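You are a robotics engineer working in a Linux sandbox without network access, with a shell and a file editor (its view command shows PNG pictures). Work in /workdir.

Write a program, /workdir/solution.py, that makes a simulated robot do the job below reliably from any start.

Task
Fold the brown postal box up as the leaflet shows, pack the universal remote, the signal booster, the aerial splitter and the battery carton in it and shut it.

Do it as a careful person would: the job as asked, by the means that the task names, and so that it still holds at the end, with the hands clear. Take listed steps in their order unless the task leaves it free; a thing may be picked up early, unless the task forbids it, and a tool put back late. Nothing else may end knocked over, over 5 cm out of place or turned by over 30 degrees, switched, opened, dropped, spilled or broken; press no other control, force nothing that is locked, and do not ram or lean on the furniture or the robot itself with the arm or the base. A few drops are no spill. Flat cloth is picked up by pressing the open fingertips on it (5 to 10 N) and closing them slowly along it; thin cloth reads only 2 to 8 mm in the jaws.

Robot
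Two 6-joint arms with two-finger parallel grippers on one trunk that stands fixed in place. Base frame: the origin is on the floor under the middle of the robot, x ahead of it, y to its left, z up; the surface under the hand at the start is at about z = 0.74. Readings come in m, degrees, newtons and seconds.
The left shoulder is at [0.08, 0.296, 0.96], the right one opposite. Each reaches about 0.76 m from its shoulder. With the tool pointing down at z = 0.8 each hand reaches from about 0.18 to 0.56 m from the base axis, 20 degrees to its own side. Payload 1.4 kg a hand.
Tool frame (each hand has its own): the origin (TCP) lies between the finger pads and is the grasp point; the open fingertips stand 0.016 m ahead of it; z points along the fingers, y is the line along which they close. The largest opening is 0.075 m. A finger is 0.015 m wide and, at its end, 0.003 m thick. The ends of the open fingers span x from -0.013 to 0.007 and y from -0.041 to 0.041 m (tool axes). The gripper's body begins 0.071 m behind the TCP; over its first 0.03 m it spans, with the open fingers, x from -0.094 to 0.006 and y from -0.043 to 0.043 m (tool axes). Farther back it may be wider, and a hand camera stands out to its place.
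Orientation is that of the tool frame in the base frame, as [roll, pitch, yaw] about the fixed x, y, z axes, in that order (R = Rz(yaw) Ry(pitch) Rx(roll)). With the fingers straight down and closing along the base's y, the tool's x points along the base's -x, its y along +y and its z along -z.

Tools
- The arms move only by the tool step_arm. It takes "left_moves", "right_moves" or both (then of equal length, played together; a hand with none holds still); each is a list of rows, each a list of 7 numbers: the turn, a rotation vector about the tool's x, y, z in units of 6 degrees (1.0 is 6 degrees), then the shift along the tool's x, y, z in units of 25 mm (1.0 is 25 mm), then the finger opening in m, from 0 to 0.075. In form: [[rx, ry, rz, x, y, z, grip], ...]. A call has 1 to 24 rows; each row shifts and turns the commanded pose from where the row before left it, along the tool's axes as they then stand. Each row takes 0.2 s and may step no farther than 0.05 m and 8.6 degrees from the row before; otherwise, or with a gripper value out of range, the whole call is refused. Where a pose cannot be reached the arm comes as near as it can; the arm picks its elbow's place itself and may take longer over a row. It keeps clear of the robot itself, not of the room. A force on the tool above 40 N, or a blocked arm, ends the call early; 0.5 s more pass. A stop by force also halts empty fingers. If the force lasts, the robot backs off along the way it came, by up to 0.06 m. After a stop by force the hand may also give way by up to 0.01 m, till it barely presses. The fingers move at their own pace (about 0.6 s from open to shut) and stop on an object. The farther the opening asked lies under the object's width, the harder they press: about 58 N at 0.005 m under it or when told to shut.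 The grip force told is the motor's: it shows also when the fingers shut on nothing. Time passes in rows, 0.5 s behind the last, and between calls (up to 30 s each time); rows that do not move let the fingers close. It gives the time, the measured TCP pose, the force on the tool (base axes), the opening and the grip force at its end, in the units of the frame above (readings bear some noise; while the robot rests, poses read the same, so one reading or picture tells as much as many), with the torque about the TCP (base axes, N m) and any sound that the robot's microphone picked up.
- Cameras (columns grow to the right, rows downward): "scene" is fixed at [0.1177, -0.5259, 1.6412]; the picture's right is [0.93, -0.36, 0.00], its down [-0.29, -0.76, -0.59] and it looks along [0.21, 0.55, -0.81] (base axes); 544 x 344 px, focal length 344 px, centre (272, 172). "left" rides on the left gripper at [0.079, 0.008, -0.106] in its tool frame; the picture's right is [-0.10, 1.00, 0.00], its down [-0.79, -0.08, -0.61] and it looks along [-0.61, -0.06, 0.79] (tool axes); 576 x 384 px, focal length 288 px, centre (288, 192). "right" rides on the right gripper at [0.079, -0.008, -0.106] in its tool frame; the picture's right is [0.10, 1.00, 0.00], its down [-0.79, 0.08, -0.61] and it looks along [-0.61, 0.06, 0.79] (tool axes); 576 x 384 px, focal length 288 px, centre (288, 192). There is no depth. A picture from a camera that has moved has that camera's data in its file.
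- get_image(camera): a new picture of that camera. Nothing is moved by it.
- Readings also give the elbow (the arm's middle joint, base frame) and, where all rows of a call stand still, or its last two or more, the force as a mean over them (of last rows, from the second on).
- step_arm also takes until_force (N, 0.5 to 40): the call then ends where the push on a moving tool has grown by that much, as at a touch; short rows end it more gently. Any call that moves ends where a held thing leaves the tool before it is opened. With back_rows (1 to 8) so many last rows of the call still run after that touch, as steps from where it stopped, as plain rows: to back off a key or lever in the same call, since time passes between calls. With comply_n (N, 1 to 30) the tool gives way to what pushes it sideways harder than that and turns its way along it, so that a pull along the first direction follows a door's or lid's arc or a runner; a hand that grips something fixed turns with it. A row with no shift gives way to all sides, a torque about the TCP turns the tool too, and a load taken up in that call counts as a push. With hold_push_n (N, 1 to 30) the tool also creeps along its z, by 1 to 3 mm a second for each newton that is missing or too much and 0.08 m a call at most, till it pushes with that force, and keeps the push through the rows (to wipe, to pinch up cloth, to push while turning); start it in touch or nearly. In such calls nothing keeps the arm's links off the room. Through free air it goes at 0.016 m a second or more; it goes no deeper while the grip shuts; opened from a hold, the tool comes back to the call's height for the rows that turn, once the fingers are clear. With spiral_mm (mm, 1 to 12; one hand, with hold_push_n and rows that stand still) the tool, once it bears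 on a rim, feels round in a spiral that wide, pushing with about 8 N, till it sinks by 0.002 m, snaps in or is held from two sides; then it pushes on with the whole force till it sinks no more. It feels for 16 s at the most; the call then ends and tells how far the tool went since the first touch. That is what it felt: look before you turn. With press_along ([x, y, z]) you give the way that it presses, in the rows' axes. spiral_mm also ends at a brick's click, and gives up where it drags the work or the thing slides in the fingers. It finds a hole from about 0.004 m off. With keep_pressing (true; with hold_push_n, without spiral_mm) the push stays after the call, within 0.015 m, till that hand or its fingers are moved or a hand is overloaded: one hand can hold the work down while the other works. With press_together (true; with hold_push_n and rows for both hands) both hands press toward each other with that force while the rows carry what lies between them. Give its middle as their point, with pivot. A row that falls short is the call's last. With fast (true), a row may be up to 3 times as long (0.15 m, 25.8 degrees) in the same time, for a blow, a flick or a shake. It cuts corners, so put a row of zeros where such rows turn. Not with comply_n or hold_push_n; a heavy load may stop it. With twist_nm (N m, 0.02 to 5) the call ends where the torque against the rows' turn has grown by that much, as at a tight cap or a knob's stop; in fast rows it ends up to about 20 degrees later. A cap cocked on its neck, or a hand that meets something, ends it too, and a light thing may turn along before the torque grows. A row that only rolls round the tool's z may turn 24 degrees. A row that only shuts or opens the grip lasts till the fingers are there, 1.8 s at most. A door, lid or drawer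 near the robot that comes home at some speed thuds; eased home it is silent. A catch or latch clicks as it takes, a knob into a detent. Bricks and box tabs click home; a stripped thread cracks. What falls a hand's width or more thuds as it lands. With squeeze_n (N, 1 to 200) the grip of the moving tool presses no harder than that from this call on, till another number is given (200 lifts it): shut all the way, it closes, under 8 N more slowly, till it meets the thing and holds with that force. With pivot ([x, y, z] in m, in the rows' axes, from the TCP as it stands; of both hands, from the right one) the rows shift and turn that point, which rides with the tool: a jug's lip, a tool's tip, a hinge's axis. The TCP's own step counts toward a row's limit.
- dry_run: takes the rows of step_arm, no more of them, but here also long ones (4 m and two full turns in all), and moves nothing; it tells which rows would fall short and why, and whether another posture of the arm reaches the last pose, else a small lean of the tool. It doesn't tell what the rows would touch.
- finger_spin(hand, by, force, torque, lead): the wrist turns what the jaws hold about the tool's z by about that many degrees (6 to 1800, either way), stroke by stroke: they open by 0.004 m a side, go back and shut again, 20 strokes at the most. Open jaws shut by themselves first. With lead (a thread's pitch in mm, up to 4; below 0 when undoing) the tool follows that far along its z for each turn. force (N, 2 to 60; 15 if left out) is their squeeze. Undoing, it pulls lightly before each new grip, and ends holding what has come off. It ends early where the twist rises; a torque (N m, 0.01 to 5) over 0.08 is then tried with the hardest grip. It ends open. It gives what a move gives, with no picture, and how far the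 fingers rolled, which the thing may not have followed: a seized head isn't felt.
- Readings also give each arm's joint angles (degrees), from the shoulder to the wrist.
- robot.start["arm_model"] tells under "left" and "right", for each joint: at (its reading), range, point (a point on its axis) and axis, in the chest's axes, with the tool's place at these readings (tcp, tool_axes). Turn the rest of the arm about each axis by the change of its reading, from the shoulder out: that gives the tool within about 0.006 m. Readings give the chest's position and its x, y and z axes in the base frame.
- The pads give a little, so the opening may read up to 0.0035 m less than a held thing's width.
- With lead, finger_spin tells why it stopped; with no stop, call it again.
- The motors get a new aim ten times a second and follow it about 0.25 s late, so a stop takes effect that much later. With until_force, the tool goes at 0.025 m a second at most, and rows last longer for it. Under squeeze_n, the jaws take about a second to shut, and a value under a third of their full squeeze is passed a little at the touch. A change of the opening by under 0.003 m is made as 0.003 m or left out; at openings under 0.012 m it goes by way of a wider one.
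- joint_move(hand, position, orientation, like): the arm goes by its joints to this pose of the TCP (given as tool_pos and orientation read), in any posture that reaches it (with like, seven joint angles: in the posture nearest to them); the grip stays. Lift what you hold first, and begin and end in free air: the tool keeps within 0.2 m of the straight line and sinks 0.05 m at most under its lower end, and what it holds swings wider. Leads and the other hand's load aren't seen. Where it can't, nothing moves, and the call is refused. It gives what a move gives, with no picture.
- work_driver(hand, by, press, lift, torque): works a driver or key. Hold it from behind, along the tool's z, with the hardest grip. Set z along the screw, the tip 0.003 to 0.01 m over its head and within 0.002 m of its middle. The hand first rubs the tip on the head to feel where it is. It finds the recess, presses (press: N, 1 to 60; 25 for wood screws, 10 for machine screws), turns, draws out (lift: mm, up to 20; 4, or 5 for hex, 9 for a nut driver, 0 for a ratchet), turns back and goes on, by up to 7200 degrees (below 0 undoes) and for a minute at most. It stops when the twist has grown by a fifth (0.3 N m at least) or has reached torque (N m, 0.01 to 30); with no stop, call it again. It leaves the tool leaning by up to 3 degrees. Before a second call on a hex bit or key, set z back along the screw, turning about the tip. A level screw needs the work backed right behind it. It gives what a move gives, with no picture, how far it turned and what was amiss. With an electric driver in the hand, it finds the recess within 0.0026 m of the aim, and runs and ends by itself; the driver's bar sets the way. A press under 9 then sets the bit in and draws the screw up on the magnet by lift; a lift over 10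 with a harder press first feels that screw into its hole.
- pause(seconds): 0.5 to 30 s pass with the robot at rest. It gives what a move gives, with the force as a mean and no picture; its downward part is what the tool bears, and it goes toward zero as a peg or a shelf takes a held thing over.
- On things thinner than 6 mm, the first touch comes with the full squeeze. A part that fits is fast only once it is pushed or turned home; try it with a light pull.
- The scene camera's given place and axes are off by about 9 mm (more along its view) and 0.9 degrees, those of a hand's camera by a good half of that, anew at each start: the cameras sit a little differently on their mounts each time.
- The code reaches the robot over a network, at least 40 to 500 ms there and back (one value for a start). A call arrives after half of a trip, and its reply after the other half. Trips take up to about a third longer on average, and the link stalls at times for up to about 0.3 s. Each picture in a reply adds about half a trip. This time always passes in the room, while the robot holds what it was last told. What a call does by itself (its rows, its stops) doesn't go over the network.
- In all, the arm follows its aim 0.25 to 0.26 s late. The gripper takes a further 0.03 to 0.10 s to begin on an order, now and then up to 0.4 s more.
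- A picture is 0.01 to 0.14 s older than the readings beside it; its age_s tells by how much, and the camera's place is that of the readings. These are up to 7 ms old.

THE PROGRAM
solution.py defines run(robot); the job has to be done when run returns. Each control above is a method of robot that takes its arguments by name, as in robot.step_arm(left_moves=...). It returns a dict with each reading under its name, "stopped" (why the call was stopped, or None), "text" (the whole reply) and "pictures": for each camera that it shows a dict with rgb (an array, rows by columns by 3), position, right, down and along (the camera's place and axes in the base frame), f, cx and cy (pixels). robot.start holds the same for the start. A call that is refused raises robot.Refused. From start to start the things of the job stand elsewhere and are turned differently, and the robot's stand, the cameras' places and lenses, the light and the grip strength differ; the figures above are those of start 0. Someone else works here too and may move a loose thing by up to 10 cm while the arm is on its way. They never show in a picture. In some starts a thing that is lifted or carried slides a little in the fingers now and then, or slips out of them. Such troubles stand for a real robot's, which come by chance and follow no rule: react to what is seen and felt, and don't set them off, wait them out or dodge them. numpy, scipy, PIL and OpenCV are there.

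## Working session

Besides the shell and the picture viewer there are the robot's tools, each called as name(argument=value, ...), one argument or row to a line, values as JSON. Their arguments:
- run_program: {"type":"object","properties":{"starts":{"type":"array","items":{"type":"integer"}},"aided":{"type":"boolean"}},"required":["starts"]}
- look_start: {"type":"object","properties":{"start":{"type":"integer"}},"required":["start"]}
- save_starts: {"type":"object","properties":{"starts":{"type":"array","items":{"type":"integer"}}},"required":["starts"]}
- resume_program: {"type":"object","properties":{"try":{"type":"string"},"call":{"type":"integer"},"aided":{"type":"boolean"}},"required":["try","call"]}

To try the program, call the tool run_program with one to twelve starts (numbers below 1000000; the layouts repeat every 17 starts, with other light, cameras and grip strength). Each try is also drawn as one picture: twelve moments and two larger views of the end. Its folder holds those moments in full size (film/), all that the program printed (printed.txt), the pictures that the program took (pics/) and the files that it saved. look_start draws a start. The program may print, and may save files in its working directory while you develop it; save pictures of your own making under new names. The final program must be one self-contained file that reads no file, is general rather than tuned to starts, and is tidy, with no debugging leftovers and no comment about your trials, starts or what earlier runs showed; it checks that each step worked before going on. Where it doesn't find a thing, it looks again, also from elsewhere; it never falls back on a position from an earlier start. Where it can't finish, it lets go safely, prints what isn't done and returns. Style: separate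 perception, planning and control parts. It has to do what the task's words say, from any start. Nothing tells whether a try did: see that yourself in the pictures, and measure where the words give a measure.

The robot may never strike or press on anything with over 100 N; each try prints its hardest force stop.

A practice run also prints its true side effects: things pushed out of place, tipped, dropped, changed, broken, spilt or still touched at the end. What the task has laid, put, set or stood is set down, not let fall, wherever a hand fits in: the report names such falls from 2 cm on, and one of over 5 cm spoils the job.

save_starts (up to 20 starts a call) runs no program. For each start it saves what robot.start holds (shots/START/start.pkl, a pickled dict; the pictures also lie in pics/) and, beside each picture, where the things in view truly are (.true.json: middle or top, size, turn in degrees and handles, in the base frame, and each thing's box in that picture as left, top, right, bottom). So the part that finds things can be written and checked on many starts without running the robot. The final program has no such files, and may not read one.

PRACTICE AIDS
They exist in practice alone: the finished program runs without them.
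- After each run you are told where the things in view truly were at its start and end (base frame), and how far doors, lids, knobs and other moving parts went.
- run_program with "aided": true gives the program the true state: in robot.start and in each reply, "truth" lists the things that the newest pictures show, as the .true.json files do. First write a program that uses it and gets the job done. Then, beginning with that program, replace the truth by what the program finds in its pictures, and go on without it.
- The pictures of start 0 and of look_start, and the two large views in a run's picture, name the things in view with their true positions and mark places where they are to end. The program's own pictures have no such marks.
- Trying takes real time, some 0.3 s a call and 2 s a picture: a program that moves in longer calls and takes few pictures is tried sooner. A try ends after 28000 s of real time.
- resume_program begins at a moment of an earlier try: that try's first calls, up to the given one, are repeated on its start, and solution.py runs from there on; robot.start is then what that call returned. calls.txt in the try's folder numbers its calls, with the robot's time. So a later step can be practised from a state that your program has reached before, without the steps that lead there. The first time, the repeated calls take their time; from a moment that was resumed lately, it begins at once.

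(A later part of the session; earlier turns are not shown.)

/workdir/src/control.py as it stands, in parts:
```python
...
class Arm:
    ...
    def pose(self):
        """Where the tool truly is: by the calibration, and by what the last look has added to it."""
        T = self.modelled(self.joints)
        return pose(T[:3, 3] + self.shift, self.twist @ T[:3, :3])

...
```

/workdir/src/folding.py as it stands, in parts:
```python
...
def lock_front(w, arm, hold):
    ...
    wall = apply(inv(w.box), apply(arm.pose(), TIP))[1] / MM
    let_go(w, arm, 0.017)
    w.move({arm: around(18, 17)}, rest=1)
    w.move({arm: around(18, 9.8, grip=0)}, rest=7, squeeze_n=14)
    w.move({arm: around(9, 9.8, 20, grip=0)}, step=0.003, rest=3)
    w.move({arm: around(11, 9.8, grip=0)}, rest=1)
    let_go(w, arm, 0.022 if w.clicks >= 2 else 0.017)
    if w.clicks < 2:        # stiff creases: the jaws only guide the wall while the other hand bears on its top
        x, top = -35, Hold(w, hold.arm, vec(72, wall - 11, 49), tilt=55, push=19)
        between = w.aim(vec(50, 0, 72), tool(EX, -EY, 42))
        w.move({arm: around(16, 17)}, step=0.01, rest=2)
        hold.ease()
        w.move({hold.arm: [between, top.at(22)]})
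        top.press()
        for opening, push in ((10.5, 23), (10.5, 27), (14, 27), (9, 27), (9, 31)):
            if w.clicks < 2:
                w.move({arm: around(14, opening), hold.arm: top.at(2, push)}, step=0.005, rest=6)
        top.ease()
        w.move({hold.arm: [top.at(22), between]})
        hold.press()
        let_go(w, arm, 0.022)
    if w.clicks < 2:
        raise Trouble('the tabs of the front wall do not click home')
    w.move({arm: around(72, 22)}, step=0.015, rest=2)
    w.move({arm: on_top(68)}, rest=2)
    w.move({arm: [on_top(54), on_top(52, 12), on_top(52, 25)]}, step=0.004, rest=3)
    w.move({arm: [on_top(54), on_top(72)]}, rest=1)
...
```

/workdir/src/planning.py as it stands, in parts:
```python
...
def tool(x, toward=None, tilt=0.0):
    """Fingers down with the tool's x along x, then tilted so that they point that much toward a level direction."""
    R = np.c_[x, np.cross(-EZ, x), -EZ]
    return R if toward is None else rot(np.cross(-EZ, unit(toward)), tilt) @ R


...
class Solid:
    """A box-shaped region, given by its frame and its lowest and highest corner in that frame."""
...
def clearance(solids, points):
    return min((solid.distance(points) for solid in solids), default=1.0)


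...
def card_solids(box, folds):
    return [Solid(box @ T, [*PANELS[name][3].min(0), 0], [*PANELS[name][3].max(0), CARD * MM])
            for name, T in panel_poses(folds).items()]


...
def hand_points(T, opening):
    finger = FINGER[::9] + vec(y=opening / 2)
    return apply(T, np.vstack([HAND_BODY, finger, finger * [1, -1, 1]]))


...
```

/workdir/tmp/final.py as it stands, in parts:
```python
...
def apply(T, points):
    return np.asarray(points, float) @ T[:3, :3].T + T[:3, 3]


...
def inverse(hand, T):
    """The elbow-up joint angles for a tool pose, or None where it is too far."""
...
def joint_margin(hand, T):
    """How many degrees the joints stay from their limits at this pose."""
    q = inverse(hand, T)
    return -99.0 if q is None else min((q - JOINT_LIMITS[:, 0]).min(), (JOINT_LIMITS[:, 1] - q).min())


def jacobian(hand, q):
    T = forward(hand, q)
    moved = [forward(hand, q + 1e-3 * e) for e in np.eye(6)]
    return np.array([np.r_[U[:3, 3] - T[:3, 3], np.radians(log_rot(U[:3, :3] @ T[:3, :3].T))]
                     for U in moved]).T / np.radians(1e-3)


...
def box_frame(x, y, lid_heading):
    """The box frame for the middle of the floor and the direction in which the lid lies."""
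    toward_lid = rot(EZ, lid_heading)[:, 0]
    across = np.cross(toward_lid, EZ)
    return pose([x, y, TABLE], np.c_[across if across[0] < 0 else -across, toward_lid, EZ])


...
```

```bash
cd /workdir; cat > tmp/two.py <<'EOF'
import sys; sys.path.insert(0,'/workdir/src')
from job import *
BODY=(((-94,-60,-101),(6,60,-71)),((-80,-35,-200),(-9,35,-101)),((0,-25,-145),(98,25,-100)))
def aimT(box,place,R,point=TIP):
    h=np.array([1,np.linalg.det(box).round(),1]); return box@pose(np.asarray(place)*MM-R@point,R*h)
folds={**FLAT,**{k:89 for k in FLAT if 'side' in k or 'ear' in k},'front':90,'rim':70,'inner':110}
for xf,xl,t in product((-20,-35),(60,72),(55,68,72,76)):
    m=[];c=[]
    for bx,by in ((.385,.0),(.415,.05),(.385,.05),(.415,0)):
        box=box_frame(bx,by,-90)
        F=aimT(box,vec(xf,-78,14),tool(EX)); L=aimT(box,vec(xl,-88,54),tool(EX,-EY,t))
        q=inverse('right',L); f=vec(z=-30); tq=jacobian('right',q).T@np.r_[f,np.cross(L[:3,:3]@TIP,f)]
        qc=q+np.degrees(tq/JOINT_STIFFNESS)
        m.append((joint_margin('right',L),min((qc-JOINT_LIMITS[:,0]).min(),(JOINT_LIMITS[:,1]-qc).min())))
        sol=[Solid(F,vec(*a)*MM,vec(*b)*MM) for a,b in BODY]
        c.append((clearance(sol,hand_points(L,0)),clearance(TRUNK,hand_points(L,0)),clearance(card_solids(box,folds),apply(L,HAND_BODY))))
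    print(xf,xl,t,np.min(m,0).round(),(np.min(c,0)*1000).round(),q.round(),tq.round(1))
EOF
python tmp/two.py
```

```text
-20 60 55 [46. 57.] [ 0. 59. 35.] [ 35.  44. 109. -13.  48.  51.] [ 0.  13.3  7.8  2.9  3.4 -1.1]
-20 60 68 [37. 48.] [ 0. 59. 24.] [ 33.  50. 115. -38.  39.  60.] [-0.  13.1  7.   3.4  3.  -1.2]
-20 60 72 [34. 45.] [ 0. 59. 15.] [ 32.  53. 116. -48.  36.  64.] [ 0.  13.1  6.8  3.6  2.7 -1.3]
-20 60 76 [24. 39.] [ 2. 59.  7.] [ 32.  57. 116. -57.  34.  69.] [-0.  13.1  6.4  3.7  2.2 -1.3]
-20 72 55 [47. 54.] [ 0. 47. 23.] [ 36.  43. 112. -15.  49.  52.] [ 0.  13.1  7.7  3.   3.4 -1.1]
-20 72 68 [38. 49.] [ 0. 47. 23.] [ 34.  49. 118. -41.  40.  61.] [-0.  12.9  6.9  3.5  2.9 -1.2]
-20 72 72 [31. 45.] [ 0. 47. 17.] [ 33.  52. 118. -50.  37.  65.] [ 0.  12.9  6.6  3.7  2.6 -1.3]
-20 72 76 [21. 37.] [ 2. 47. 10.] [ 33.  56. 119. -60.  35.  69.] [-0.  12.8  6.3  3.8  2.2 -1.3]
-35 60 55 [46. 57.] [ 0. 59. 35.] [ 35.  44. 109. -13.  48.  51.] [ 0.  13.3  7.8  2.9  3.4 -1.1]
-35 60 68 [37. 48.] [ 0. 59. 24.] [ 33.  50. 115. -38.  39.  60.] [-0.  13.1  7.   3.4  3.  -1.2]
-35 60 72 [34. 45.] [ 0. 59. 15.] [ 32.  53. 116. -48.  36.  64.] [ 0.  13.1  6.8  3.6  2.7 -1.3]
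-35 60 76 [24. 39.] [ 2. 59.  7.] [ 32.  57. 116. -57.  34.  69.] [-0.  13.1  6.4  3.7  2.2 -1.3]
-35 72 55 [47. 54.] [ 2. 47. 23.] [ 36.  43. 112. -15.  49.  52.] [ 0.  13.1  7.7  3.   3.4 -1.1]
-35 72 68 [38. 49.] [ 7. 47. 23.] [ 34.  49. 118. -41.  40.  61.] [-0.  12.9  6.9  3.5  2.9 -1.2]
-35 72 72 [31. 45.] [ 7. 47. 17.] [ 33.  52. 118. -50.  37.  65.] [ 0.  12.9  6.6  3.7  2.6 -1.3]
-35 72 76 [21. 37.] [ 7. 47. 10.] [ 33.  56. 119. -60.  35.  69.] [-0.  12.8  6.3  3.8  2.2 -1.3]
```

```bash
cd /workdir; sed -i 's/x, top = -35, Hold(w, hold.arm, vec(72, wall - 11, 49), tilt=55, push=19)/x, top = -45, Hold(w, hold.arm, vec(70, wall - 6, 51), tilt=73, push=19)/; s/between = w.aim(vec(50, 0, 72), tool(EX, -EY, 42))/between = w.aim(vec(50, 0, 75), tool(EX, -EY, 50))/' src/folding.py
```

```text
(no output)
```

resume_program(
  try="069_start59",
  call=206,
  aided=true,
)

```text
start 59: the program ran to its end; ended at 457 s after 106 calls; force stops 0; side effects: none; picture: runs/081_start59/film.png
truly, at the start (base frame, m): brown postal box middle [0.484, -0.038, 0.741], turned 166.0 degrees; universal remote middle [0.585, 0.243, 0.749], turned -122.0 degrees; brown postal box inside top [0.484, -0.04, 0.743], turned 166.0 degrees; signal booster middle [0.361, -0.453, 0.751], turned -3.0 degrees; aerial splitter middle [0.636, -0.262, 0.748], turned -102.0 degrees; battery carton middle [0.351, 0.227, 0.748], turned 82.0 degrees; brown postal box right lid wing middle [0.32, -0.213, 0.741], turned to 0.0 degrees (shut 90.0, open 0.0); brown postal box right back ear middle [0.336, -0.109, 0.741], turned to 0.0 degrees (shut 90.0, open 0.0); brown postal box lid middle [0.433, -0.239, 0.741], turned to 0.0 degrees (shut 90.0, open 0.0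); brown postal box back wall middle [0.458, -0.141, 0.741], turned to -0.0 degrees (shut 90.0, open 0.0); brown postal box lid flap middle [0.409, -0.332, 0.741], turned to 0.0 degrees (shut 90.0, open 0.0); brown postal box right side middle [0.362, -0.007, 0.741], turned to 0.0 degrees (shut 90.0, open 0.0); brown postal box left lid wing middle [0.545, -0.271, 0.741], turned to 0.0 degrees (shut 90.0, open 0.0); brown postal box left back ear middle [0.58, -0.172, 0.741], turned to 0.0 degrees (shut 90.0, open 0.0); brown postal box left side middle [0.607, -0.069, 0.741], turned to 0.0 degrees (shut 90.0, open 0.0); brown postal box right front ear middle [0.389, 0.097, 0.741], turned to -0.0 degrees (shut 90.0, open 0.0)
truly, at the end (base frame, m): brown postal box middle [0.395, 0.042, 0.742], turned 179.0 degrees; universal remote middle [0.585, 0.243, 0.749], turned -122.0 degrees; brown postal box inside top [0.395, 0.04, 0.743], turned 179.0 degrees; signal booster middle [0.361, -0.453, 0.751], turned -3.0 degrees; aerial splitter middle [0.636, -0.262, 0.748], turned -102.0 degrees; battery carton middle [0.291, 0.301, 0.748], turned -180.0 degrees; brown postal box lid flap middle [0.388, -0.262, 0.742], turned to 0.0 degrees (shut 90.0, open 0.0); brown postal box right lid wing middle [0.274, -0.166, 0.742], turned to 0.1 degrees (shut 90.0, open 0.0); brown postal box lid middle [0.39, -0.165, 0.742], turned to -0.0 degrees (shut 90.0, open 0.0); brown postal box wall top middle [0.396, 0.12, 0.791], turned to 87.2 degrees (shut 90.0, open 0.0); brown postal box front wall middle [0.397, 0.124, 0.766], turned to 89.4 degrees (shut 90.0, open 0.0); brown postal box inner wall middle [0.396, 0.117, 0.767], turned to 91.9 degrees (shut 90.0, open 0.0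); brown postal box left lid wing middle [0.506, -0.171, 0.742], turned to 0.1 degrees (shut 90.0, open 0.0); brown postal box right side middle [0.293, 0.044, 0.766], turned to 89.1 degrees (shut 90.0, open 0.0); brown postal box right back ear middle [0.319, -0.035, 0.766], turned to 88.8 degrees (shut 90.0, open 0.0); brown postal box back wall middle [0.392, -0.064, 0.742], turned to 0.0 degrees (shut 90.0, open 0.0)
truly, parts that move: brown postal box right lid wing turns from 90 (shut) to 0 (open) degrees: 0 at the start, 0 to 0.1 on the way, 0.1 at the end; brown postal box right back ear turns from 90 (shut) to 0 (open) degrees: 0 at the start, 0 to 88.9 on the way, 88.8 at the end; brown postal box lid turns from 90 (shut) to 0 (open) degrees: 0 at the start, 0 to 0 on the way, -0 at the end; brown postal box back wall turns from 90 (shut) to 0 (open) degrees: -0 at the start, -0.1 to -0 on the way, 0 at the end; brown postal box lid flap turns from 90 (shut) to 0 (open) degrees: 0 at the start, 0 to 0 on the way, 0 at the end; brown postal box right side turns from 90 (shut) to 0 (open) degrees: 0 at the start, 0 to 89.1 on the way, 89.1 at the end; brown postal box left lid wing turns from 90 (shut) to 0 (open) degrees: 0 at the start, 0 to 0.1 on the way, 0.1 at the end; brown postal box left back ear turns from 90 (shut) to 0 (open) degrees: 0 at the start, 0 to 87 on the way, 86.8 at the end
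OK 8 [] fear+=90 front=89 fear-=90 side+=89 bear+=89 rim=87 inner=92 bear-=87 side-=89
```

```bash
cd /workdir; grep -a -A60 "lock_front/ease" runs/081_start59/log.txt | cut -c1-190 | head -24
```

```text
  [269] t413 lock_front/ease 6  r p[368.4  15.9  18.9] F[ 2.  0. -2.] o0.0 >> inner=108 front=89 rim=60   
  [271] t415 fold_front/lock_front 6  r p[318.  106.3  57.7] F[-2. -1.  2.] o0.0 >> inner=108 front=89 rim=60   
  [273] t416 lock_front/press 1  r p[321.  110.4  58.4] F[-1. -2.  3.] o0.0 >> inner=108 front=89 rim=60   
  [275] t419 lock_front/press 12  r p[318.4 108.9  48.8] F[-0. -1. 19.] o0.0 >> inner=93 front=89 rim=76   
  [277] t421 fold_front/lock_front 9  l p[432.3 122.3  34.2] F[ 2. -1.  1.] o10.6 r p[320.  110.9  54.3] F[2. 1. 4.] o0.0 CLICK*2 >> inner=97 front=90 rim=82 stopped in row 6 (left hand): th
  [279] t423 fold_front/lock_front 4  l p[432.3 122.3  32.6] F[-6.  2.  1.] o10.4 r p[315.6 107.   46.1] F[-1. -1. 25.] o0.0 >> inner=97 front=90 rim=82   
  [281] t425 lock_front/ease 8  r p[319.4 109.8  56.7] F[ 1.  1. -3.] o0.0 >> inner=97 front=90 rim=82   
  [283] t427 fold_front/lock_front 4  r p[345.   34.4  80.6] F[-0.  0. -2.] o0.0 >> inner=97 front=90 rim=82   
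  [285] t428 lock_front/press 3  r p[368.8  17.3  20.7] F[-3. -1.  2.] o0.0 >> inner=97 front=90 rim=82   
  [287] t430 lock_front/press 10  r p[363.2  10.3   9.3] F[ 0. -3. 28.] o0.0 >> inner=97 front=90 rim=82   
  [289] t432 lock_front/let_go 4  l p[430.9 123.   30.2] F[ 2. -1. -2.] o21.6 >> front=90 inner=97 rim=82   
  [291] t433 lock_front/let_go 1  l p[430.9 123.   30.3] F[ 2. -1. -1.] o21.6 >> front=90 inner=97 rim=82   
  [293] t435 fold_front/lock_front 6  l p[432.9 123.2  87.1] F[ 1. -1. -2.] o21.6 >> rim=82 inner=97 front=90   
  [295] t437 fold_front/lock_front 8  l p[374.7 120.5  83.5] F[ 2.  0. -1.] o0.0 >> rim=82 inner=97 front=90   
  [297] t440 fold_front/lock_front 13  l p[373.6 122.   65.1] F[ 1. -1. 24.] o0.0 >> rim=87 inner=92 front=90   
  [299] t442 fold_front/lock_front 3  l p[377.4 120.1  85.7] F[-1.  0. -3.] o0.0 >> rim=87 inner=92 front=89   
  [301] t442 lock_front/rise 1  l p[377.6 119.9 106.8] F[ 1.  0. -2.] o0.0 >> rim=87 inner=92 front=89   
  [303] t444 __exit__/ease 6  r p[367.3  14.9  16.8] F[ 0.  0. -1.] o0.0 >> rim=87 inner=92 front=89   
  [304] t446 fold_front/__exit__ 4  r p[370.6  -2.7 103.9] F[ 3.  2. -2.] o0.0   
  [305] t447 stand_by/rise 1  r p[368.7  -2.2 104.5] F[-4. -1.  0.] o0.0   
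  [306] t449 stand_by/reach 10  r p[ 291.8 -342.1  205.3] F[ 2. -1.  1.] o0.0   
  [307] ANCHOR right [-2.  -0.6  0.3]
  [308] t453 fold_front/look_over 10  l p[290.8  65.1 221.9] F[ 1.  0. -1.] o75.0   
  [309] ANCHOR left [-0.8 -0.5 -0.4]
```

```bash
cd /workdir; sed -i 's/w.move({hold.arm: \[between, top.at(22)\]})/w.move({hold.arm: [between, top.at(30)]}, rest=2)/; s/w.move({hold.arm: \[top.at(22), between\]})/w.move({hold.arm: [top.at(30), between]})/' src/folding.py; cp -r src backup/src_081; for s in 57 58 61 62; do echo "--- $s"; grep -a "TROUBLE\|DROP\|LOCATED" runs/069_start$s/log.txt | cut -c1-210; done; cat dev/drops.py; sed -n 352,443p src/perception.py
```

```text
--- 57
LOCATED signal booster in box frame [-61.8 410.9  11. ] {'yaw': -91.0, 'tilt': 0, 'foot_top_z': [0.74, 0.762]}
LOCATED aerial splitter in box frame [ 54.6 399.4   8. ] {'yaw': -33.0, 'tilt': 0, 'foot_top_z': [0.74, 0.757]}
TROUBLE folding the lid's far wing: the box is not where, or not as, it was last seen [('fold_wing', 405), ('fold_lid_panel', 398), ('measure', 162), ('look', 51)]
TROUBLE folding the lid's far wing: the box is not where, or not as, it was last seen [('fold_wing', 405), ('fold_lid_panel', 398), ('measure', 162), ('look', 51)]
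TROUBLE folding the lid's far wing: the box is not where, or not as, it was last seen [('fold_wing', 405), ('fold_lid_panel', 398), ('measure', 162), ('look', 51)]
LOCATED universal remote in box frame [  96.2 -453.     9. ] {'yaw': -175.0, 'tilt': 0, 'foot_top_z': [0.74, 0.759]}
DROP universal remote 6 16
TROUBLE packing the universal remote: test drop [('put_in_box', 141)]
LOCATED universal remote in box frame [  68.2 -349.1    9. ] {'yaw': 160.0, 'tilt': 0, 'foot_top_z': [0.74, 0.759]}
LOCATED battery carton in box frame [-174.8 -340.     8. ] {'yaw': 138.0, 'tilt': 0, 'foot_top_z': [0.74, 0.756]}
TROUBLE packing the battery carton: the battery carton slipped out of the fingers [('put_in_box', 141), ('carry', 12)]
LOCATED battery carton in box frame [-112.  -327.3    8. ] {'yaw': 141.0, 'tilt': 0, 'foot_top_z': [0.74, 0.756]}
LOCATED signal booster in box frame [ -8.1 411.5  11. ] {'yaw': -89.0, 'tilt': 0, 'foot_top_z': [0.74, 0.762]}
DROP signal booster 15 16
TROUBLE packing the signal booster: test drop [('put_in_box', 141)]
LOCATED signal booster in box frame [-24.9  46.9  24. ] {'yaw': -87.0, 'tilt': 13, 'foot_top_z': [0.743, 0.784]}
LOCATED aerial splitter in box frame [ 83.6 485.5   8. ] {'yaw': -88.0, 'tilt': 0, 'foot_top_z': [0.74, 0.757]}
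DROP aerial splitter 7 18
TROUBLE packing the aerial splitter: test drop [('put_in_box', 141)]
LOCATED aerial splitter in box frame [ 81.1 354.6   8. ] {'yaw': -79.0, 'tilt': 0, 'foot_top_z': [0.74, 0.757]}
--- 58
LOCATED battery carton in box frame [  63.5 -316.2    8. ] {'yaw': 91.0, 'tilt': 0, 'foot_top_z': [0.74, 0.756]}
LOCATED universal remote in box frame [-253.1 -246.5    9. ] {'yaw': -47.0, 'tilt': 0, 'foot_top_z': [0.74, 0.759]}
LOCATED universal remote in box frame [-253.1 -246.5    9. ] {'yaw': -47.0, 'tilt': 0, 'foot_top_z': [0.74, 0.759]}
DROP universal remote 2 7
TROUBLE packing the universal remote: test drop [('set_aside', 130), ('set_down', 96)]
LOCATED universal remote in box frame [-243.  -254.3    9. ] {'yaw': -53.0, 'tilt': 0, 'foot_top_z': [0.74, 0.759]}
LOCATED universal remote in box frame [-243.  -254.3    9. ] {'yaw': -53.0, 'tilt': 0, 'foot_top_z': [0.74, 0.759]}
LOCATED universal remote in box frame [-139.8 -258.9    9. ] {'yaw': -89.0, 'tilt': 0, 'foot_top_z': [0.74, 0.759]}
LOCATED battery carton in box frame [  -2.6 -293.7    8. ] {'yaw': 180.0, 'tilt': 0, 'foot_top_z': [0.74, 0.756]}
DROP battery carton 5 14
TROUBLE packing the battery carton: test drop [('put_in_box', 141)]
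LOCATED battery carton in box frame [  12.5 -230.8    8. ] {'yaw': 179.0, 'tilt': 0, 'foot_top_z': [0.74, 0.756]}
LOCATED signal booster in box frame [-149.1  537.5   11. ] {'yaw': 4.0, 'tilt': 0, 'foot_top_z': [0.74, 0.762]}
DROP signal booster 10 20
TROUBLE packing the signal booster: test drop [('put_in_box', 141)]
LOCATED signal booster in box frame [-11.8 344.3  11. ] {'yaw': 70.0, 'tilt': 0, 'foot_top_z': [0.74, 0.762]}
LOCATED signal booster in box frame [-11.8 344.3  11. ] {'yaw': 70.0, 'tilt': 0, 'foot_top_z': [0.74, 0.762]}
LOCATED signal booster in box frame [ 33.8 399.4  11. ] {'yaw': 91.0, 'tilt': 0, 'foot_top_z': [0.74, 0.762]}
LOCATED aerial splitter in box frame [-96.9 445.5   8. ] {'yaw': 26.0, 'tilt': 0, 'foot_top_z': [0.74, 0.757]}
DROP aerial splitter 8 18
TROUBLE packing the aerial splitter: test drop [('put_in_box', 141)]
LOCATED aerial splitter in box frame [-60.3 398.3   8. ] {'yaw': 3.0, 'tilt': 180, 'foot_top_z': [0.74, 0.757]}
TROUBLE packing the aerial splitter: cannot find the aerial splitter [('locate', 19), ('locate', 29)]
LOCATED aerial splitter in box frame [-61.5 397.3   8. ] {'yaw': 3.0, 'tilt': 180, 'foot_top_z': [0.74, 0.757]}
TROUBLE packing the aerial splitter: cannot find the aerial splitter [('locate', 19), ('locate', 29)]
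LOCATED aerial splitter in box frame [-61.3 397.5   8. ] {'yaw': 3.0, 'tilt': 180, 'foot_top_z': [0.74, 0.757]}
TROUBLE packing the aerial splitter: cannot find the aerial splitter [('locate', 19), ('locate', 29)]
--- 61
LOCATED universal remote in box frame [180.5 278.7   9. ] {'yaw': 121.0, 'tilt': 0, 'foot_top_z': [0.74, 0.759]}
LOCATED signal booster in box frame [-153.7 -238.8   11. ] {'yaw': -69.0, 'tilt': 0, 'foot_top_z': [0.74, 0.762]}
LOCATED aerial splitter in box frame [  35.5 -264.6    8. ] {'yaw': -57.0, 'tilt': 0, 'foot_top_z': [0.74, 0.757]}
LOCATED universal remote in box frame [ 52.4 444.9   9. ] {'yaw': 89.0, 'tilt': 0, 'foot_top_z': [0.74, 0.759]}
DROP universal remote 15 19
TROUBLE packing the universal remote: test drop [('put_in_box', 141)]
LOCATED universal remote in box frame [49.9 60.7 45. ] {'yaw': 87.0, 'tilt': 29, 'foot_top_z': [0.743, 0.826]}
LOCATED universal remote in box frame [42.8 57.  38. ] {'yaw': 92.0, 'tilt': 21, 'foot_top_z': [0.743, 0.812]}
LOCATED universal remote in box frame [42.8 57.  38. ] {'yaw': 92.0, 'tilt': 21, 'foot_top_z': [0.743, 0.812]}
LOCATED universal remote in box frame [42.8 57.  38. ] {'yaw': 92.0, 'tilt': 21, 'foot_top_z': [0.743, 0.812]}
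LOCATED universal remote in box frame [42.8 57.  38. ] {'yaw': 92.0, 'tilt': 21, 'foot_top_z': [0.743, 0.812]}
LOCATED universal remote in box frame [42.8 57.  38. ] {'yaw': 92.0, 'tilt': 21, 'foot_top_z': [0.743, 0.812]}
LOCATED universal remote in box frame [42.8 57.  38. ] {'yaw': 92.0, 'tilt': 21, 'foot_top_z': [0.743, 0.812]}
LOCATED universal remote in box frame [42.8 57.  38. ] {'yaw': 92.0, 'tilt': 21, 'foot_top_z': [0.743, 0.812]}
LOCATED universal remote in box frame [42.8 57.  38. ] {'yaw': 92.0, 'tilt': 21, 'foot_top_z': [0.743, 0.812]}
LOCATED universal remote in box frame [42.8 57.  38. ] {'yaw': 92.0, 'tilt': 21, 'foot_top_z': [0.743, 0.812]}
LOCATED universal remote in box frame [42.8 57.  38. ] {'yaw': 92.0, 'tilt': 21, 'foot_top_z': [0.743, 0.812]}
TROUBLE packing the universal remote: cannot take hold of the universal remote []
LOCATED universal remote in box frame [42.4 56.8 38. ] {'yaw': 92.0, 'tilt': 21, 'foot_top_z': [0.743, 0.812]}
LOCATED universal remote in box frame [42.4 56.8 38. ] {'yaw': 92.0, 'tilt': 21, 'foot_top_z': [0.743, 0.812]}
LOCATED universal remote in box frame [42.4 56.8 38. ] {'yaw': 92.0, 'tilt': 21, 'foot_top_z': [0.743, 0.812]}
LOCATED universal remote in box frame [42.4 56.8 38. ] {'yaw': 92.0, 'tilt': 21, 'foot_top_z': [0.743, 0.812]}
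LOCATED universal remote in box frame [42.4 56.8 38. ] {'yaw': 92.0, 'tilt': 21, 'foot_top_z': [0.743, 0.812]}
TROUBLE packing the universal remote: the universal remote slipped out of the fingers [('set_aside', 130), ('set_down', 96), ('carry', 7), ('carry', 88), ('move', 152)]
LOCATED universal remote in box frame [ 37.3 109.1  13. ] {'yaw': 88.0, 'tilt': 0, 'foot_top_z': [0.743, 0.762]}
TROUBLE packing the universal remote: the box is not where, or not as, it was last seen [('put_in_box', 142), ('look', 51)]
--- 62
LOCATED universal remote in box frame [  -1.7 -292.7    9. ] {'yaw': 64.0, 'tilt': 0, 'foot_top_z': [0.74, 0.759]}
DROP universal remote 8 12
TROUBLE packing the universal remote: test drop [('put_in_box', 141)]
LOCATED universal remote in box frame [  13.1 -135.     9. ] {'yaw': 75.0, 'tilt': 0, 'foot_top_z': [0.74, 0.759]}
LOCATED battery carton in box frame [ 177.  -309.1    8. ] {'yaw': 75.0, 'tilt': 0, 'foot_top_z': [0.74, 0.756]}
LOCATED battery carton in box frame [ 177.  -309.1    8. ] {'yaw': 75.0, 'tilt': 0, 'foot_top_z': [0.74, 0.756]}
DROP battery carton 6 12
TROUBLE packing the battery carton: test drop [('set_aside', 130), ('set_down', 96)]
LOCATED battery carton in box frame [ 149.5 -309.3    8. ] {'yaw': 44.0, 'tilt': 0, 'foot_top_z': [0.74, 0.756]}
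LOCATED signal booster in box frame [170.6 471.9  11. ] {'yaw': -36.0, 'tilt': 0, 'foot_top_z': [0.74, 0.762]}
LOCATED signal booster in box frame [170.6 471.9  11. ] {'yaw': -36.0, 'tilt': 0, 'foot_top_z': [0.74, 0.762]}
DROP signal booster 5 9
TROUBLE packing the signal booster: test drop [('set_aside', 130), ('set_down', 96)]
LOCATED signal booster in box frame [137.8 479.   11. ] {'yaw': -60.0, 'tilt': 0, 'foot_top_z': [0.74, 0.762]}
LOCATED aerial splitter in box frame [-107.3  416.4    8. ] {'yaw': 40.0, 'tilt': 0, 'foot_top_z': [0.74, 0.757]}
DROP aerial splitter 15 17
TROUBLE packing the aerial splitter: test drop [('put_in_box', 141)]
LOCATED aerial splitter in box frame [65.5 55.6 11. ] {'yaw': 106.0, 'tilt': 0, 'foot_top_z': [0.743, 0.76]}
TROUBLE packing the aerial splitter: the box is not where, or not as, it was last seen [('put_in_box', 142), ('look', 51)]
LOCATED aerial splitter in box frame [62.7 44.2 11. ] {'yaw': 104.0, 'tilt': 0, 'foot_top_z': [0.743, 0.76]}
LOCATED aerial splitter in box frame [61.8 45.2 11. ] {'yaw': 104.0, 'tilt': 0, 'foot_top_z': [0.743, 0.76]}
import sys; sys.path.insert(0,'/workdir/dev')
from wrap import *
import handling
_carry=handling.carry; DONE=set()
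def carry(w,arm,goal,height):
    name=w.carrying
    if name in DONE or w.folds['front']<80: return _carry(w,arm,goal,height)
    DONE.add(name); start=arm.pose()
    way=[start,drawn_in(arm,start),drawn_in(arm,goal),goal] if gap(start,goal)[0]>0.15 else [start,goal]
    rows=arm.track([Aim(shifted(T,vec(z=goal[2,3]+height-T[2,3]))) for T in way],0.035,False)
    k=int(len(rows)*RNG.uniform(0.35,1.0))
    w.play({arm:rows[:k]+[rows[k-1]]}); w.play({arm:[(arm.commanded,arm.opening+0.012)]*4})
    log('DROP',name,k,len(rows))
    w.carrying=None
    raise Trouble('test drop')
handling.carry=carry
_locate=handling.locate
def locate(w,name):
    try: _locate(w,name)
    finally:
        t=w.robot.truth.get(name); tb=true_box(w)
        if t: log('LOCATED',name,'in box frame',apply(inv(w.box),apply(w.gauge,t['centre']))/MM,{k:v for k,v in t.items() if k not in('name','centre','box','size')})
handling.locate=locate
def run(robot):
    global RNG
    RNG=np.random.default_rng(int(abs(robot.start['left_tool_pos'][0]*1e4+robot.start['pictures']['scene']['f']*1e3)))
    steps(fresh(robot))
    NOTES[:]=[]
    return cv2.fillConvexPoly(np.zeros(mask.shape, np.uint8), hull, 1) > 0


def thing_mask(shot, name):
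    """The pixels that have the colour by which a thing is known."""
    r, g, b = np.moveaxis(shot.colours(0.5), -1, 0) + 4
    if name == 'battery carton':
        return r > 2.1 * np.maximum(g, b)
    if name == 'aerial splitter':
        count, blobs = cv2.connectedComponents(((g > 0.7 * r) & (r > 0.9 * g) & (g > 2.0 * b)).astype(np.uint8))
        label_hue = np.r_[9, ndimage.median(g / r, blobs, np.arange(1, count + 1))[:-1]]
        return g / r > np.maximum(label_hue - 0.04, 0.77)[blobs]      # the brass connectors are a little redder
    if name == 'signal booster':
        return (b > 2.5 * r) & (b > 1.45 * g)
    brightness = (r + g + b) / shot.level
    brown, blue = (r > 1.3 * b) & (r < 1.7 * g) & (r > 1.08 * g) & (g < 2.2 * b), (b > 1.45 * r) & (b < 3 * r) & (b > g)
    body = ~brown & (~blue & (brightness < 0.75) & (r < 1.3 * g) & (b < 1.45 * r) | (brightness < 0.25)) & ~shot.hidden
    return body | ~brown & ~blue & (cv2.morphologyEx(body.astype(np.uint8), cv2.MORPH_CLOSE, np.ones((19, 19))) > 0)


def is_remote(shot, blob, blind):
    """Whether a dark blob has red, green and pale keys and lies on the table or the card."""
    r, g, b = (shot.colours(0.5)[blob] / shot.level).T
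    keys = (r - np.maximum(g, b) > 0.08, g - np.maximum(r, b) > 0.03, np.minimum(r, np.minimum(g, b)) > 0.28)
    grown = [cv2.dilate(blob.astype(np.uint8), np.ones((k, k))) > 0 for k in (7, 13)]
    around = np.logical_or(*shot.card_and_table())[grown[1] & ~grown[0] & ~blind]
    return all(0.002 < key.mean() < 0.4 for key in keys) and around.sum() > 0.4 * len(around)


def on_table(place):
    return 120 < place[0] < 950 and abs(place[1]) < 700


class Sighting:
    """Where a thing lies, how well its shape fitted, the share of it that was in view and its area in pixels."""

    def __init__(self, overlap, place, share, area):
        self.overlap, self.place, self.share = overlap, place, min(share, 1.0)
        self.quality = np.sqrt(area) * (overlap * self.share) ** 4


def find_thing(shot, name, hidden=None, level=TABLE):
    """The best sighting in one picture of a thing that lies flat at that level, or None."""
    thing = THINGS[name]
    blind = np.zeros(shot.rgb.shape[:2], bool) if hidden is None else hidden.copy()
    blind[[0, -1]] = blind[:, [0, -1]] = True
    near_blind = cv2.dilate(blind.astype(np.uint8), np.ones((5, 5))) > 0
    mask = (thing_mask(shot, name) & ~blind).astype(np.uint8)
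    mask = cv2.morphologyEx(mask, cv2.MORPH_CLOSE, np.ones((1, 1) if name == 'aerial splitter' else (5, 5)))
    if name == 'universal remote':      # the card's cut edges are as dark, but thin
        mask = cv2.morphologyEx(ndimage.binary_fill_holes(mask).astype(np.uint8), cv2.MORPH_OPEN, np.ones((7, 7)))

    def hull(x):
        corners = shot.project(shot.camera, apply(lying(x[0] * MM, x[1] * MM, x[2], level), thing.seen))
        return cv2.convexHull(corners.astype(np.float32))[:, 0], corners

    def filled(polygon):
        return cv2.fillConvexPoly(np.zeros_like(mask), np.round(polygon * 16).astype(np.int32), 1, shift=4) > 0

    def residuals(x):
        corners = hull(x)[1]
        a = corners[cv2.convexHull(corners.astype(np.float32), returnPoints=False)[:, 0]]
        sides = np.roll(a, -1, 0) - a
        normals = sides[:, ::-1] * [1, -1] / np.linalg.norm(sides, axis=1)[:, None]
        return np.r_[((rim[:, None] - a) * normals).sum(2).max(1) + 0.5, (x - guess) / 30]

    best = None
    for contour in cv2.findContours(mask, cv2.RETR_EXTERNAL, cv2.CHAIN_APPROX_NONE)[0]:
        if len(contour) < 16:
            continue
        pixels = contour[:, 0]
        rays = shot.rays(shot.camera, pixels)
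        if rays[:, 2].max() > -0.2:
            continue
        spots = shot.camera[:2, 3] + rays[:, :2] * (level + thing.seen[:, 2].mean() - shot.camera[2, 3]) / rays[:, 2:]
        middle, size, angle = cv2.minAreaRect((spots / MM).astype(np.float32))
        if not 0.5 < max(size) * MM / np.ptp(thing.seen, axis=0).max() < 2.2:
            continue
        blob = filled(cv2.convexHull(pixels)[:, 0]) & ~blind
        rim = pixels[~near_blind[pixels[:, 1], pixels[:, 0]]][::max(1, len(pixels) // 120)]
        if len(rim) < 12 or not on_table(middle) or name == 'universal remote' and not is_remote(shot, blob, blind):
            continue
        for turn in (0, 45, 90, 135):
            guess = x = np.array([*middle, angle + turn])
            for scale in (4.0, 1.0):
                x, _ = least_squares(residuals, x, len(rim), scale, rounds=4)
            model = filled(hull(x)[0]) & ~blind
            overlap = (model & blob).sum() / (model | blob).sum()
            if overlap > (best[0] if best else 0.5):
                place = lying(x[0] * MM, x[1] * MM, x[2], level)
                best = overlap, place, model.sum() / cv2.contourArea(hull(x)[0]), model.sum()
    return best and Sighting(*best)
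```

```bash
cd /workdir; cat src/surveying.py; sed -n 138,260p src/planning.py
```

```text
from planning import *

# ======================================================================================================================
# Steps: looking the table over
# ======================================================================================================================

# Views are given for the left hand, as x, y, z, facing, tilt and lean; the close ones from the middle of the blank.
WIDE_VIEWS = ((0.27, 0.36, 1.0, 30, -7, 0), (0.28, 0.27, 1.0, -50, -7, 0))
FAR_VIEWS = ((0.30, 0.31, 0.93, 5, 20, 0),)
SPARE_VIEWS = ((0.30, 0.30, 0.92, -30, 22, 0), (0.26, 0.42, 0.92, 60, 5, 0), (0.38, 0.36, 0.98, 10, 5, 0))
CLOSE_VIEWS = ((-0.06, 0.10, 0.12, -75, 10, 0), (-0.08, 0.13, 0.10, 0, 0, -35), (-0.08, 0.03, 0.20, -15, 0, 0),
               (-0.11, 0.0, 0.08, 0, -8, 0), (-0.04, -0.03, 0.10, -10, 15, -30), (-0.04, -0.03, 0.09, 55, 15, 0),
               (-0.07, 0.05, 0.10, 0, 5, 20))
STAND_BY = (0.29, 0.35, 0.94, 0, 0, 0)


def view(arm, x, y, z, facing, tilt, lean):
    s = SIDE[arm.name]
    return gaze(x, s * y, z, s * facing, tilt, s * lean)


def reach(w, arm, aim, rest=0):
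    """Travels to an aim, going straight in and out where the hand is far from the shoulder."""
    way = [drawn_in(arm, T) for T in (arm.pose(), aim.T) if gap(T, drawn_in(arm, T))[0] > 0.02]
    if gap(arm.pose(), aim.T)[0] < 0.15:
        way = []
    w.travel({arm: [Aim(shifted(T, vec(z=max(0, TABLE + 0.11 - T[2, 3]))), aim.grip) for T in way] + [aim]}, rest)


def stand_by(w, *arms):
    """Takes the hands up and to their own sides."""
    for arm in arms:
        if gap(arm.pose(), view(arm, *STAND_BY))[0] > 0.02:
            w.rise(arm)
            reach(w, arm, Aim(view(arm, *STAND_BY)))


def look_around(w, views):
    shots = []
    for row in views:
        w.travel({arm: Aim(view(arm, *row), OPEN) for arm in w.arms.values()}, rest=3)
        shots += [w.shoot(arm) for arm in w.arms.values()]
    return shots


def balance(w, shots):
    for arm in w.arms.values():
        arm.gains = white_balance([shot for shot in shots if shot.name == arm.name])
    for shot in shots:
        w.located(shot)


def note_things(w, shots, names):
    """Notes where these things are seen best. Returns those that are not seen."""
    missing = []
    for name in names:
        sightings = [find_thing(shot, name, w.arms[shot.name].hidden) for shot in shots]
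        best = max(filter(None, sightings), key=lambda sighting: sighting.quality, default=None)
        if best and best.quality > 1.5:
            w.places[name] = best.place
        else:
            w.places.pop(name, None)
            missing.append(name)
    return missing


def search(w, names, shots=()):
    """Finds the things in the pictures at hand, or in new ones from more and more places."""
    for views in (WIDE_VIEWS + FAR_VIEWS, SPARE_VIEWS):
        names = note_things(w, shots, names)
        if not names:
            return
        stand_by(w, *w.arms.values())
        shots = look_around(w, views)
    names = note_things(w, shots, names)
    if names:
        raise Trouble('cannot find the ' + ' and the '.join(names))


def survey(w):
    """Finds the blank, calibrates both arms on it and finds everything else."""
    arms = list(w.arms.values())
    shots = look_around(w, FAR_VIEWS + WIDE_VIEWS)
    balance(w, shots)
    scene = Shot('scene', w.robot.get_image(camera='scene')['pictures']['scene'])
    scene.gains = white_balance([scene])
    box, score = find_box(shots + [scene], [FLAT], range(0, 360, 4))
    if score < 0.6:
        raise Trouble('cannot find the flat box')
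    reversed_box, _ = find_box(shots + [scene], [FLAT], heading(-box[:, 1]) + np.arange(-20, 21, 4))
    x, y, _ = apply(box, vec(y=0.07))
    for arm in arms:
        stand_by(w, *arms)
        for dx, dy, dz, *angles in CLOSE_VIEWS:
            T = view(arm, np.clip(x + dx, 0.28, 0.345), np.clip(y * SIDE[arm.name] + dy, -0.03, 0.3), TABLE + dz, *angles)
            if joint_margin(arm.name, T) > 3:
                w.travel({arm: Aim(T)}, rest=3)
                shots.append(w.shoot(arm))
    stand_by(w, *arms)

    for arm in arms:
        arm.offsets, arm.mount = np.zeros(6), arm.given_mount
    balance(w, shots)
    results = [calibrate(shots, guess) for guess in (box, reversed_box)]      # from afar its two ends look alike
    w.box, calibrations, agreeing = max(results, key=lambda result: result[2])
    if agreeing < 6:
        raise Trouble('the pictures of the flat box do not agree')
    for arm in arms:
        arm.offsets, arm.mount = calibrations[arm.name]
        arm.hidden = find_gripper([shot for shot in shots if shot.name == arm.name])
    w.front_hand, w.lid_hand = sorted(arms, key=lambda arm: SIDE[arm.name] * w.box[1, 1])
    shots = [w.located(shot) for shot in shots]
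    w.edge, w.table = find_table(shots)
    if w.edge is None:
        raise Trouble("cannot find the table's edge")
    w.leaflet = find_leaflet(shots, w.edge)
    search(w, THINGS, shots)
    w.far_place, w.near_place = work_places(w)


def look_over(w, arm, y, guesses, slide=(0.006, 1.5)):
    """Looks at the box from well above a place on its middle line."""
    x, y, _ = apply(w.box, vec(y=y) * MM)
    T = view(arm, np.clip(x - 0.1, 0.28, 0.38), max(y * SIDE[arm.name], 0), TABLE + 0.22, -10, 0, 0)
    w.travel({arm: Aim(T, OPEN)}, rest=3)
    w.look(arm, guesses, slide, leeway=0.4)
    stand_by(w, arm)


def find_box_again(w, guesses=({},)):
    """Finds the box and its folds when they are not known for sure; the guesses tell how the folds may stand."""
    def look_closely():
        for arm, y, slide in ((w.lid_hand, 100, (0.02, 4.0)), (w.front_hand, -20, (0.006, 1.5))):
            w.doubts.update(dict.fromkeys(guesses[0], 8))
            look_over(w, arm, y, guesses, slide)

    stand_by(w, *w.arms.values())
    known, folds = w.box, dict(w.folds)
    try:
        look_closely()
    except Trouble:
        stand_by(w, *w.arms.values())
        shots, headings = look_around(w, WIDE_VIEWS), heading(known[:, 1]) + np.arange(-48, 49, 3)
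        w.box, w.folds = find_box(shots, [{**folds, **guess} for guess in guesses], headings)[0], folds
        look_closely()

TILTS = (15, 10, 20, 5, 25, 0, 30, 35, -10, -20, -28)


class Grasp:
    """A way to take a thing: the arm, which way round, how far askew and tilted, and how wide the jaws stand."""

    def __init__(self, arm, turn, askew, tilt, opening):
        self.arm, self.turn, self.askew, self.tilt, self.opening = arm, turn, askew, tilt, opening

    def at(self, place, back=0.0):
        x = place[:3, :3] @ rot(EZ, self.turn + self.askew)[:, 0]
        R = tool(x, -x, self.tilt)
        return pose(place[:3, 3] + vec(z=0.004 + back) - R @ TIP, R)


def slot(w, name, turn, aside=0.0):
    """The thing's place in the box, turned so that the tool's x points toward the robot there."""
    x, y = THINGS[name].slot
    return pose(apply(w.box, vec(x + aside, y, CARD) * MM), rot(EZ, heading(w.box[:, 0]) - turn))


def on_card(w, place):
    return clearance(card_solids(w.box, w.folds), place[:3, 3]) < 0.004


def in_box(w, name, place):
    """Whether the thing lies between the walls."""
    corners = apply(inv(w.box) @ place, THINGS[name].seen)[:, :2] / MM
    return bool(((corners > (-100, -75)) & (corners < (100, 83))).all())


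def packing_tilts(w, name):
    """The tilts at which the hand fits between the walls and stays clear of the robot."""
    place = slot(w, name, 0, THINGS[name].nudge)
    return [tilt for tilt in TILTS
            if 5 <= tilt <= 25 and clearance(TRUNK, hand_points(Grasp(None, 0, 0, tilt, 0).at(place), 0)) > 0.006]


def plan_grasp(w, name, tilts=TILTS):
    """The least awkward grasp that is within reach and clear of all else, or None."""
    solids, best = obstacles(w, name), (np.inf, None)
    place, width = w.places[name], THINGS[name].size[1]
    room = 0.001 if on_card(w, place) else 0.006
    for arm, turn, askew, tilt, opening in product(w.arms.values(), (0, 180), (0, -10, 10, -20, 20), tilts, (OPEN, width + 0.014)):
        cost = abs(askew) + abs(tilt - 15) / 3 + 10 * (opening < OPEN) + 30 * abs(place[1, 3] - shoulder(arm.name)[1])
        if cost >= best[0] or askew and opening < OPEN:
            continue
        grasp = Grasp(arm, turn, askew, tilt, opening)
        margin = min(joint_margin(arm.name, grasp.at(place, back)) for back in (0, 0.07))
        if margin > 6 and all(clearance(solids, hand_points(grasp.at(place, up), opening)) > room for up in (0, 0.02)):
            best = min(best, (cost + max(0, 20 - margin), grasp), key=lambda option: option[0])
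    return best[1]


def parking_place(w, name, grasp, zone):
    """The nearest free place on the table from which the same hand can pack the thing, or None."""
    s, here = SIDE[grasp.arm.name], w.places[name][:2, 3]
    others = [thing_solid(other, place) for other, place in w.places.items() if other != name]
    spots = sorted(product(np.arange(0.31, 0.55, 0.02), s * np.arange(0.24, 0.63, 0.02)), key=lambda p: np.linalg.norm(p - here))
    for x, y in spots:
        place = lying(x, y, 180 - grasp.turn)
        points = thing_solid(name, place).points(0.02)
        poses = [Grasp(None, grasp.turn, 0, tilt, 0).at(place) for tilt in (15, grasp.tilt)]
        cells = np.round((points[:, :2] - MAP_ORIGIN) / CELL).astype(int)
        if (w.table[cells[:, 0], cells[:, 1]].all() and clearance(zone, points) > 0.032
                and clearance(others + leaflet_solids(w.leaflet), points) > 0.045
                and all(joint_margin(grasp.arm.name, T) > 12 and clearance(TRUNK, hand_points(T, 0)) > 0.006 for T in poses)):
            return place
    return None


def drawn_in(arm, T, radius=0.40):
    """The pose, moved toward the shoulder if it is farther out than where the hand can sweep clear of the leaflet."""
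    out = (T[:3, 3] - shoulder(arm.name)) * [1, 1, 0]
    return shifted(T, -unit(out) * max(0, np.linalg.norm(out) - radius))


def viewpoint(arm, place, height, turn):
    """A pose from which the hand's camera has a good view of a place; close to the trunk it looks sideways."""
    out = (place[:3, 3] - shoulder(arm.name)) * [1, 1, 0]
    distance = np.linalg.norm(out)
    facing = np.copysign(max(abs(heading(out)), np.interp(place[0, 3], [0.23, 0.29], [70, 0])), out[1])
    x, y, _ = place[:3, 3] - rot(EZ, facing)[:, 0] * max(0.03, distance - 0.48)
    T = gaze(max(x, 0.28), y, TABLE + height, facing, np.interp(distance, [0.2, 0.5, 0.75], [0, 12, 38]))
    return T @ pose(vec(), rot(EZ, turn))


def helpful_shifts(w, arm, name):
    """The ways in which a thing can slide to where it is easier to reach and has more room, the best first."""
    place, home = w.places[name], shoulder(arm.name) * [1, 1, 0]
    raised = [solid for solid in obstacles(w, name) if solid.points(1)[:, 2].max() > place[2, 3] + 0.002]
    points, spot = thing_solid(name, place).points(), place[:3, 3] * [1, 1, 0]

    def cost(shift):
        x, y, _ = spot + shift
        excess = (np.linalg.norm(spot + shift - home) - 0.48, 0.3 - x, abs(y) - 0.55, 0.04 - clearance(raised, points + shift))
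        return np.maximum(excess, 0) @ [1, 1, 1, 3] + 0.1 * np.linalg.norm(shift)

    least = np.clip(clearance(raised, points) - 0.001, 0, 0.008)
    shifts = [rot(EZ, angle) @ unit(home - spot) * length for angle in range(0, 360, 30) for length in (0.035, 0.07, 0.11)]
    return sorted((shift for shift in shifts if cost(shift) < cost(vec())
                   and all(clearance(raised, points + share * shift) > least for share in (0.3, 0.5, 0.75, 1))), key=cost)


def plan_fetch(w, arm, name):
    """A shut finger's pose behind a thing or on it, the shift that it gives the thing and its downward push; or None."""
    place, size, solids = w.places[name], THINGS[name].size, obstacles(w, name)
    out = unit((place[:3, 3] - shoulder(arm.name)) * [1, 1, 0])
    across = SIDE[arm.name] * np.cross(EZ, out)
    for shift in helpful_shifts(w, arm, name)[:8]:
        way = unit(shift)
        rear = (size[:2] / 2 / np.maximum(np.abs(way @ place[:3, :2]), 1e-6)).min()
        for beyond in np.arange(0.022, -rear - 0.012, -0.005):
            height, push = np.interp(beyond, [0.004, 0.022], [size[2], 0.006]), np.interp(beyond, [0.004, 0.022], [7, 2])
            for tilt, x in product((20, 25, 10, 30, 0, 35, 40, 45, 50, 55, -15, -25), (across, -across, -out)):
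                R = tool(x, out, tilt)
                T = pose(place[:3, 3] - way * (rear + beyond) + vec(z=height) - R @ TIP, R)
                end = shifted(T, shift + 0.025 * way)
                if (all(joint_margin(arm.name, P) > 2 for P in (T, shifted(T, vec(z=0.055)), end))
                        and all(clearance(solids, hand_points(P, 0)) > 0.0055 for P in (T, blend(T, end, 0.5), end))):
                    return T, shift, push
    return None
```

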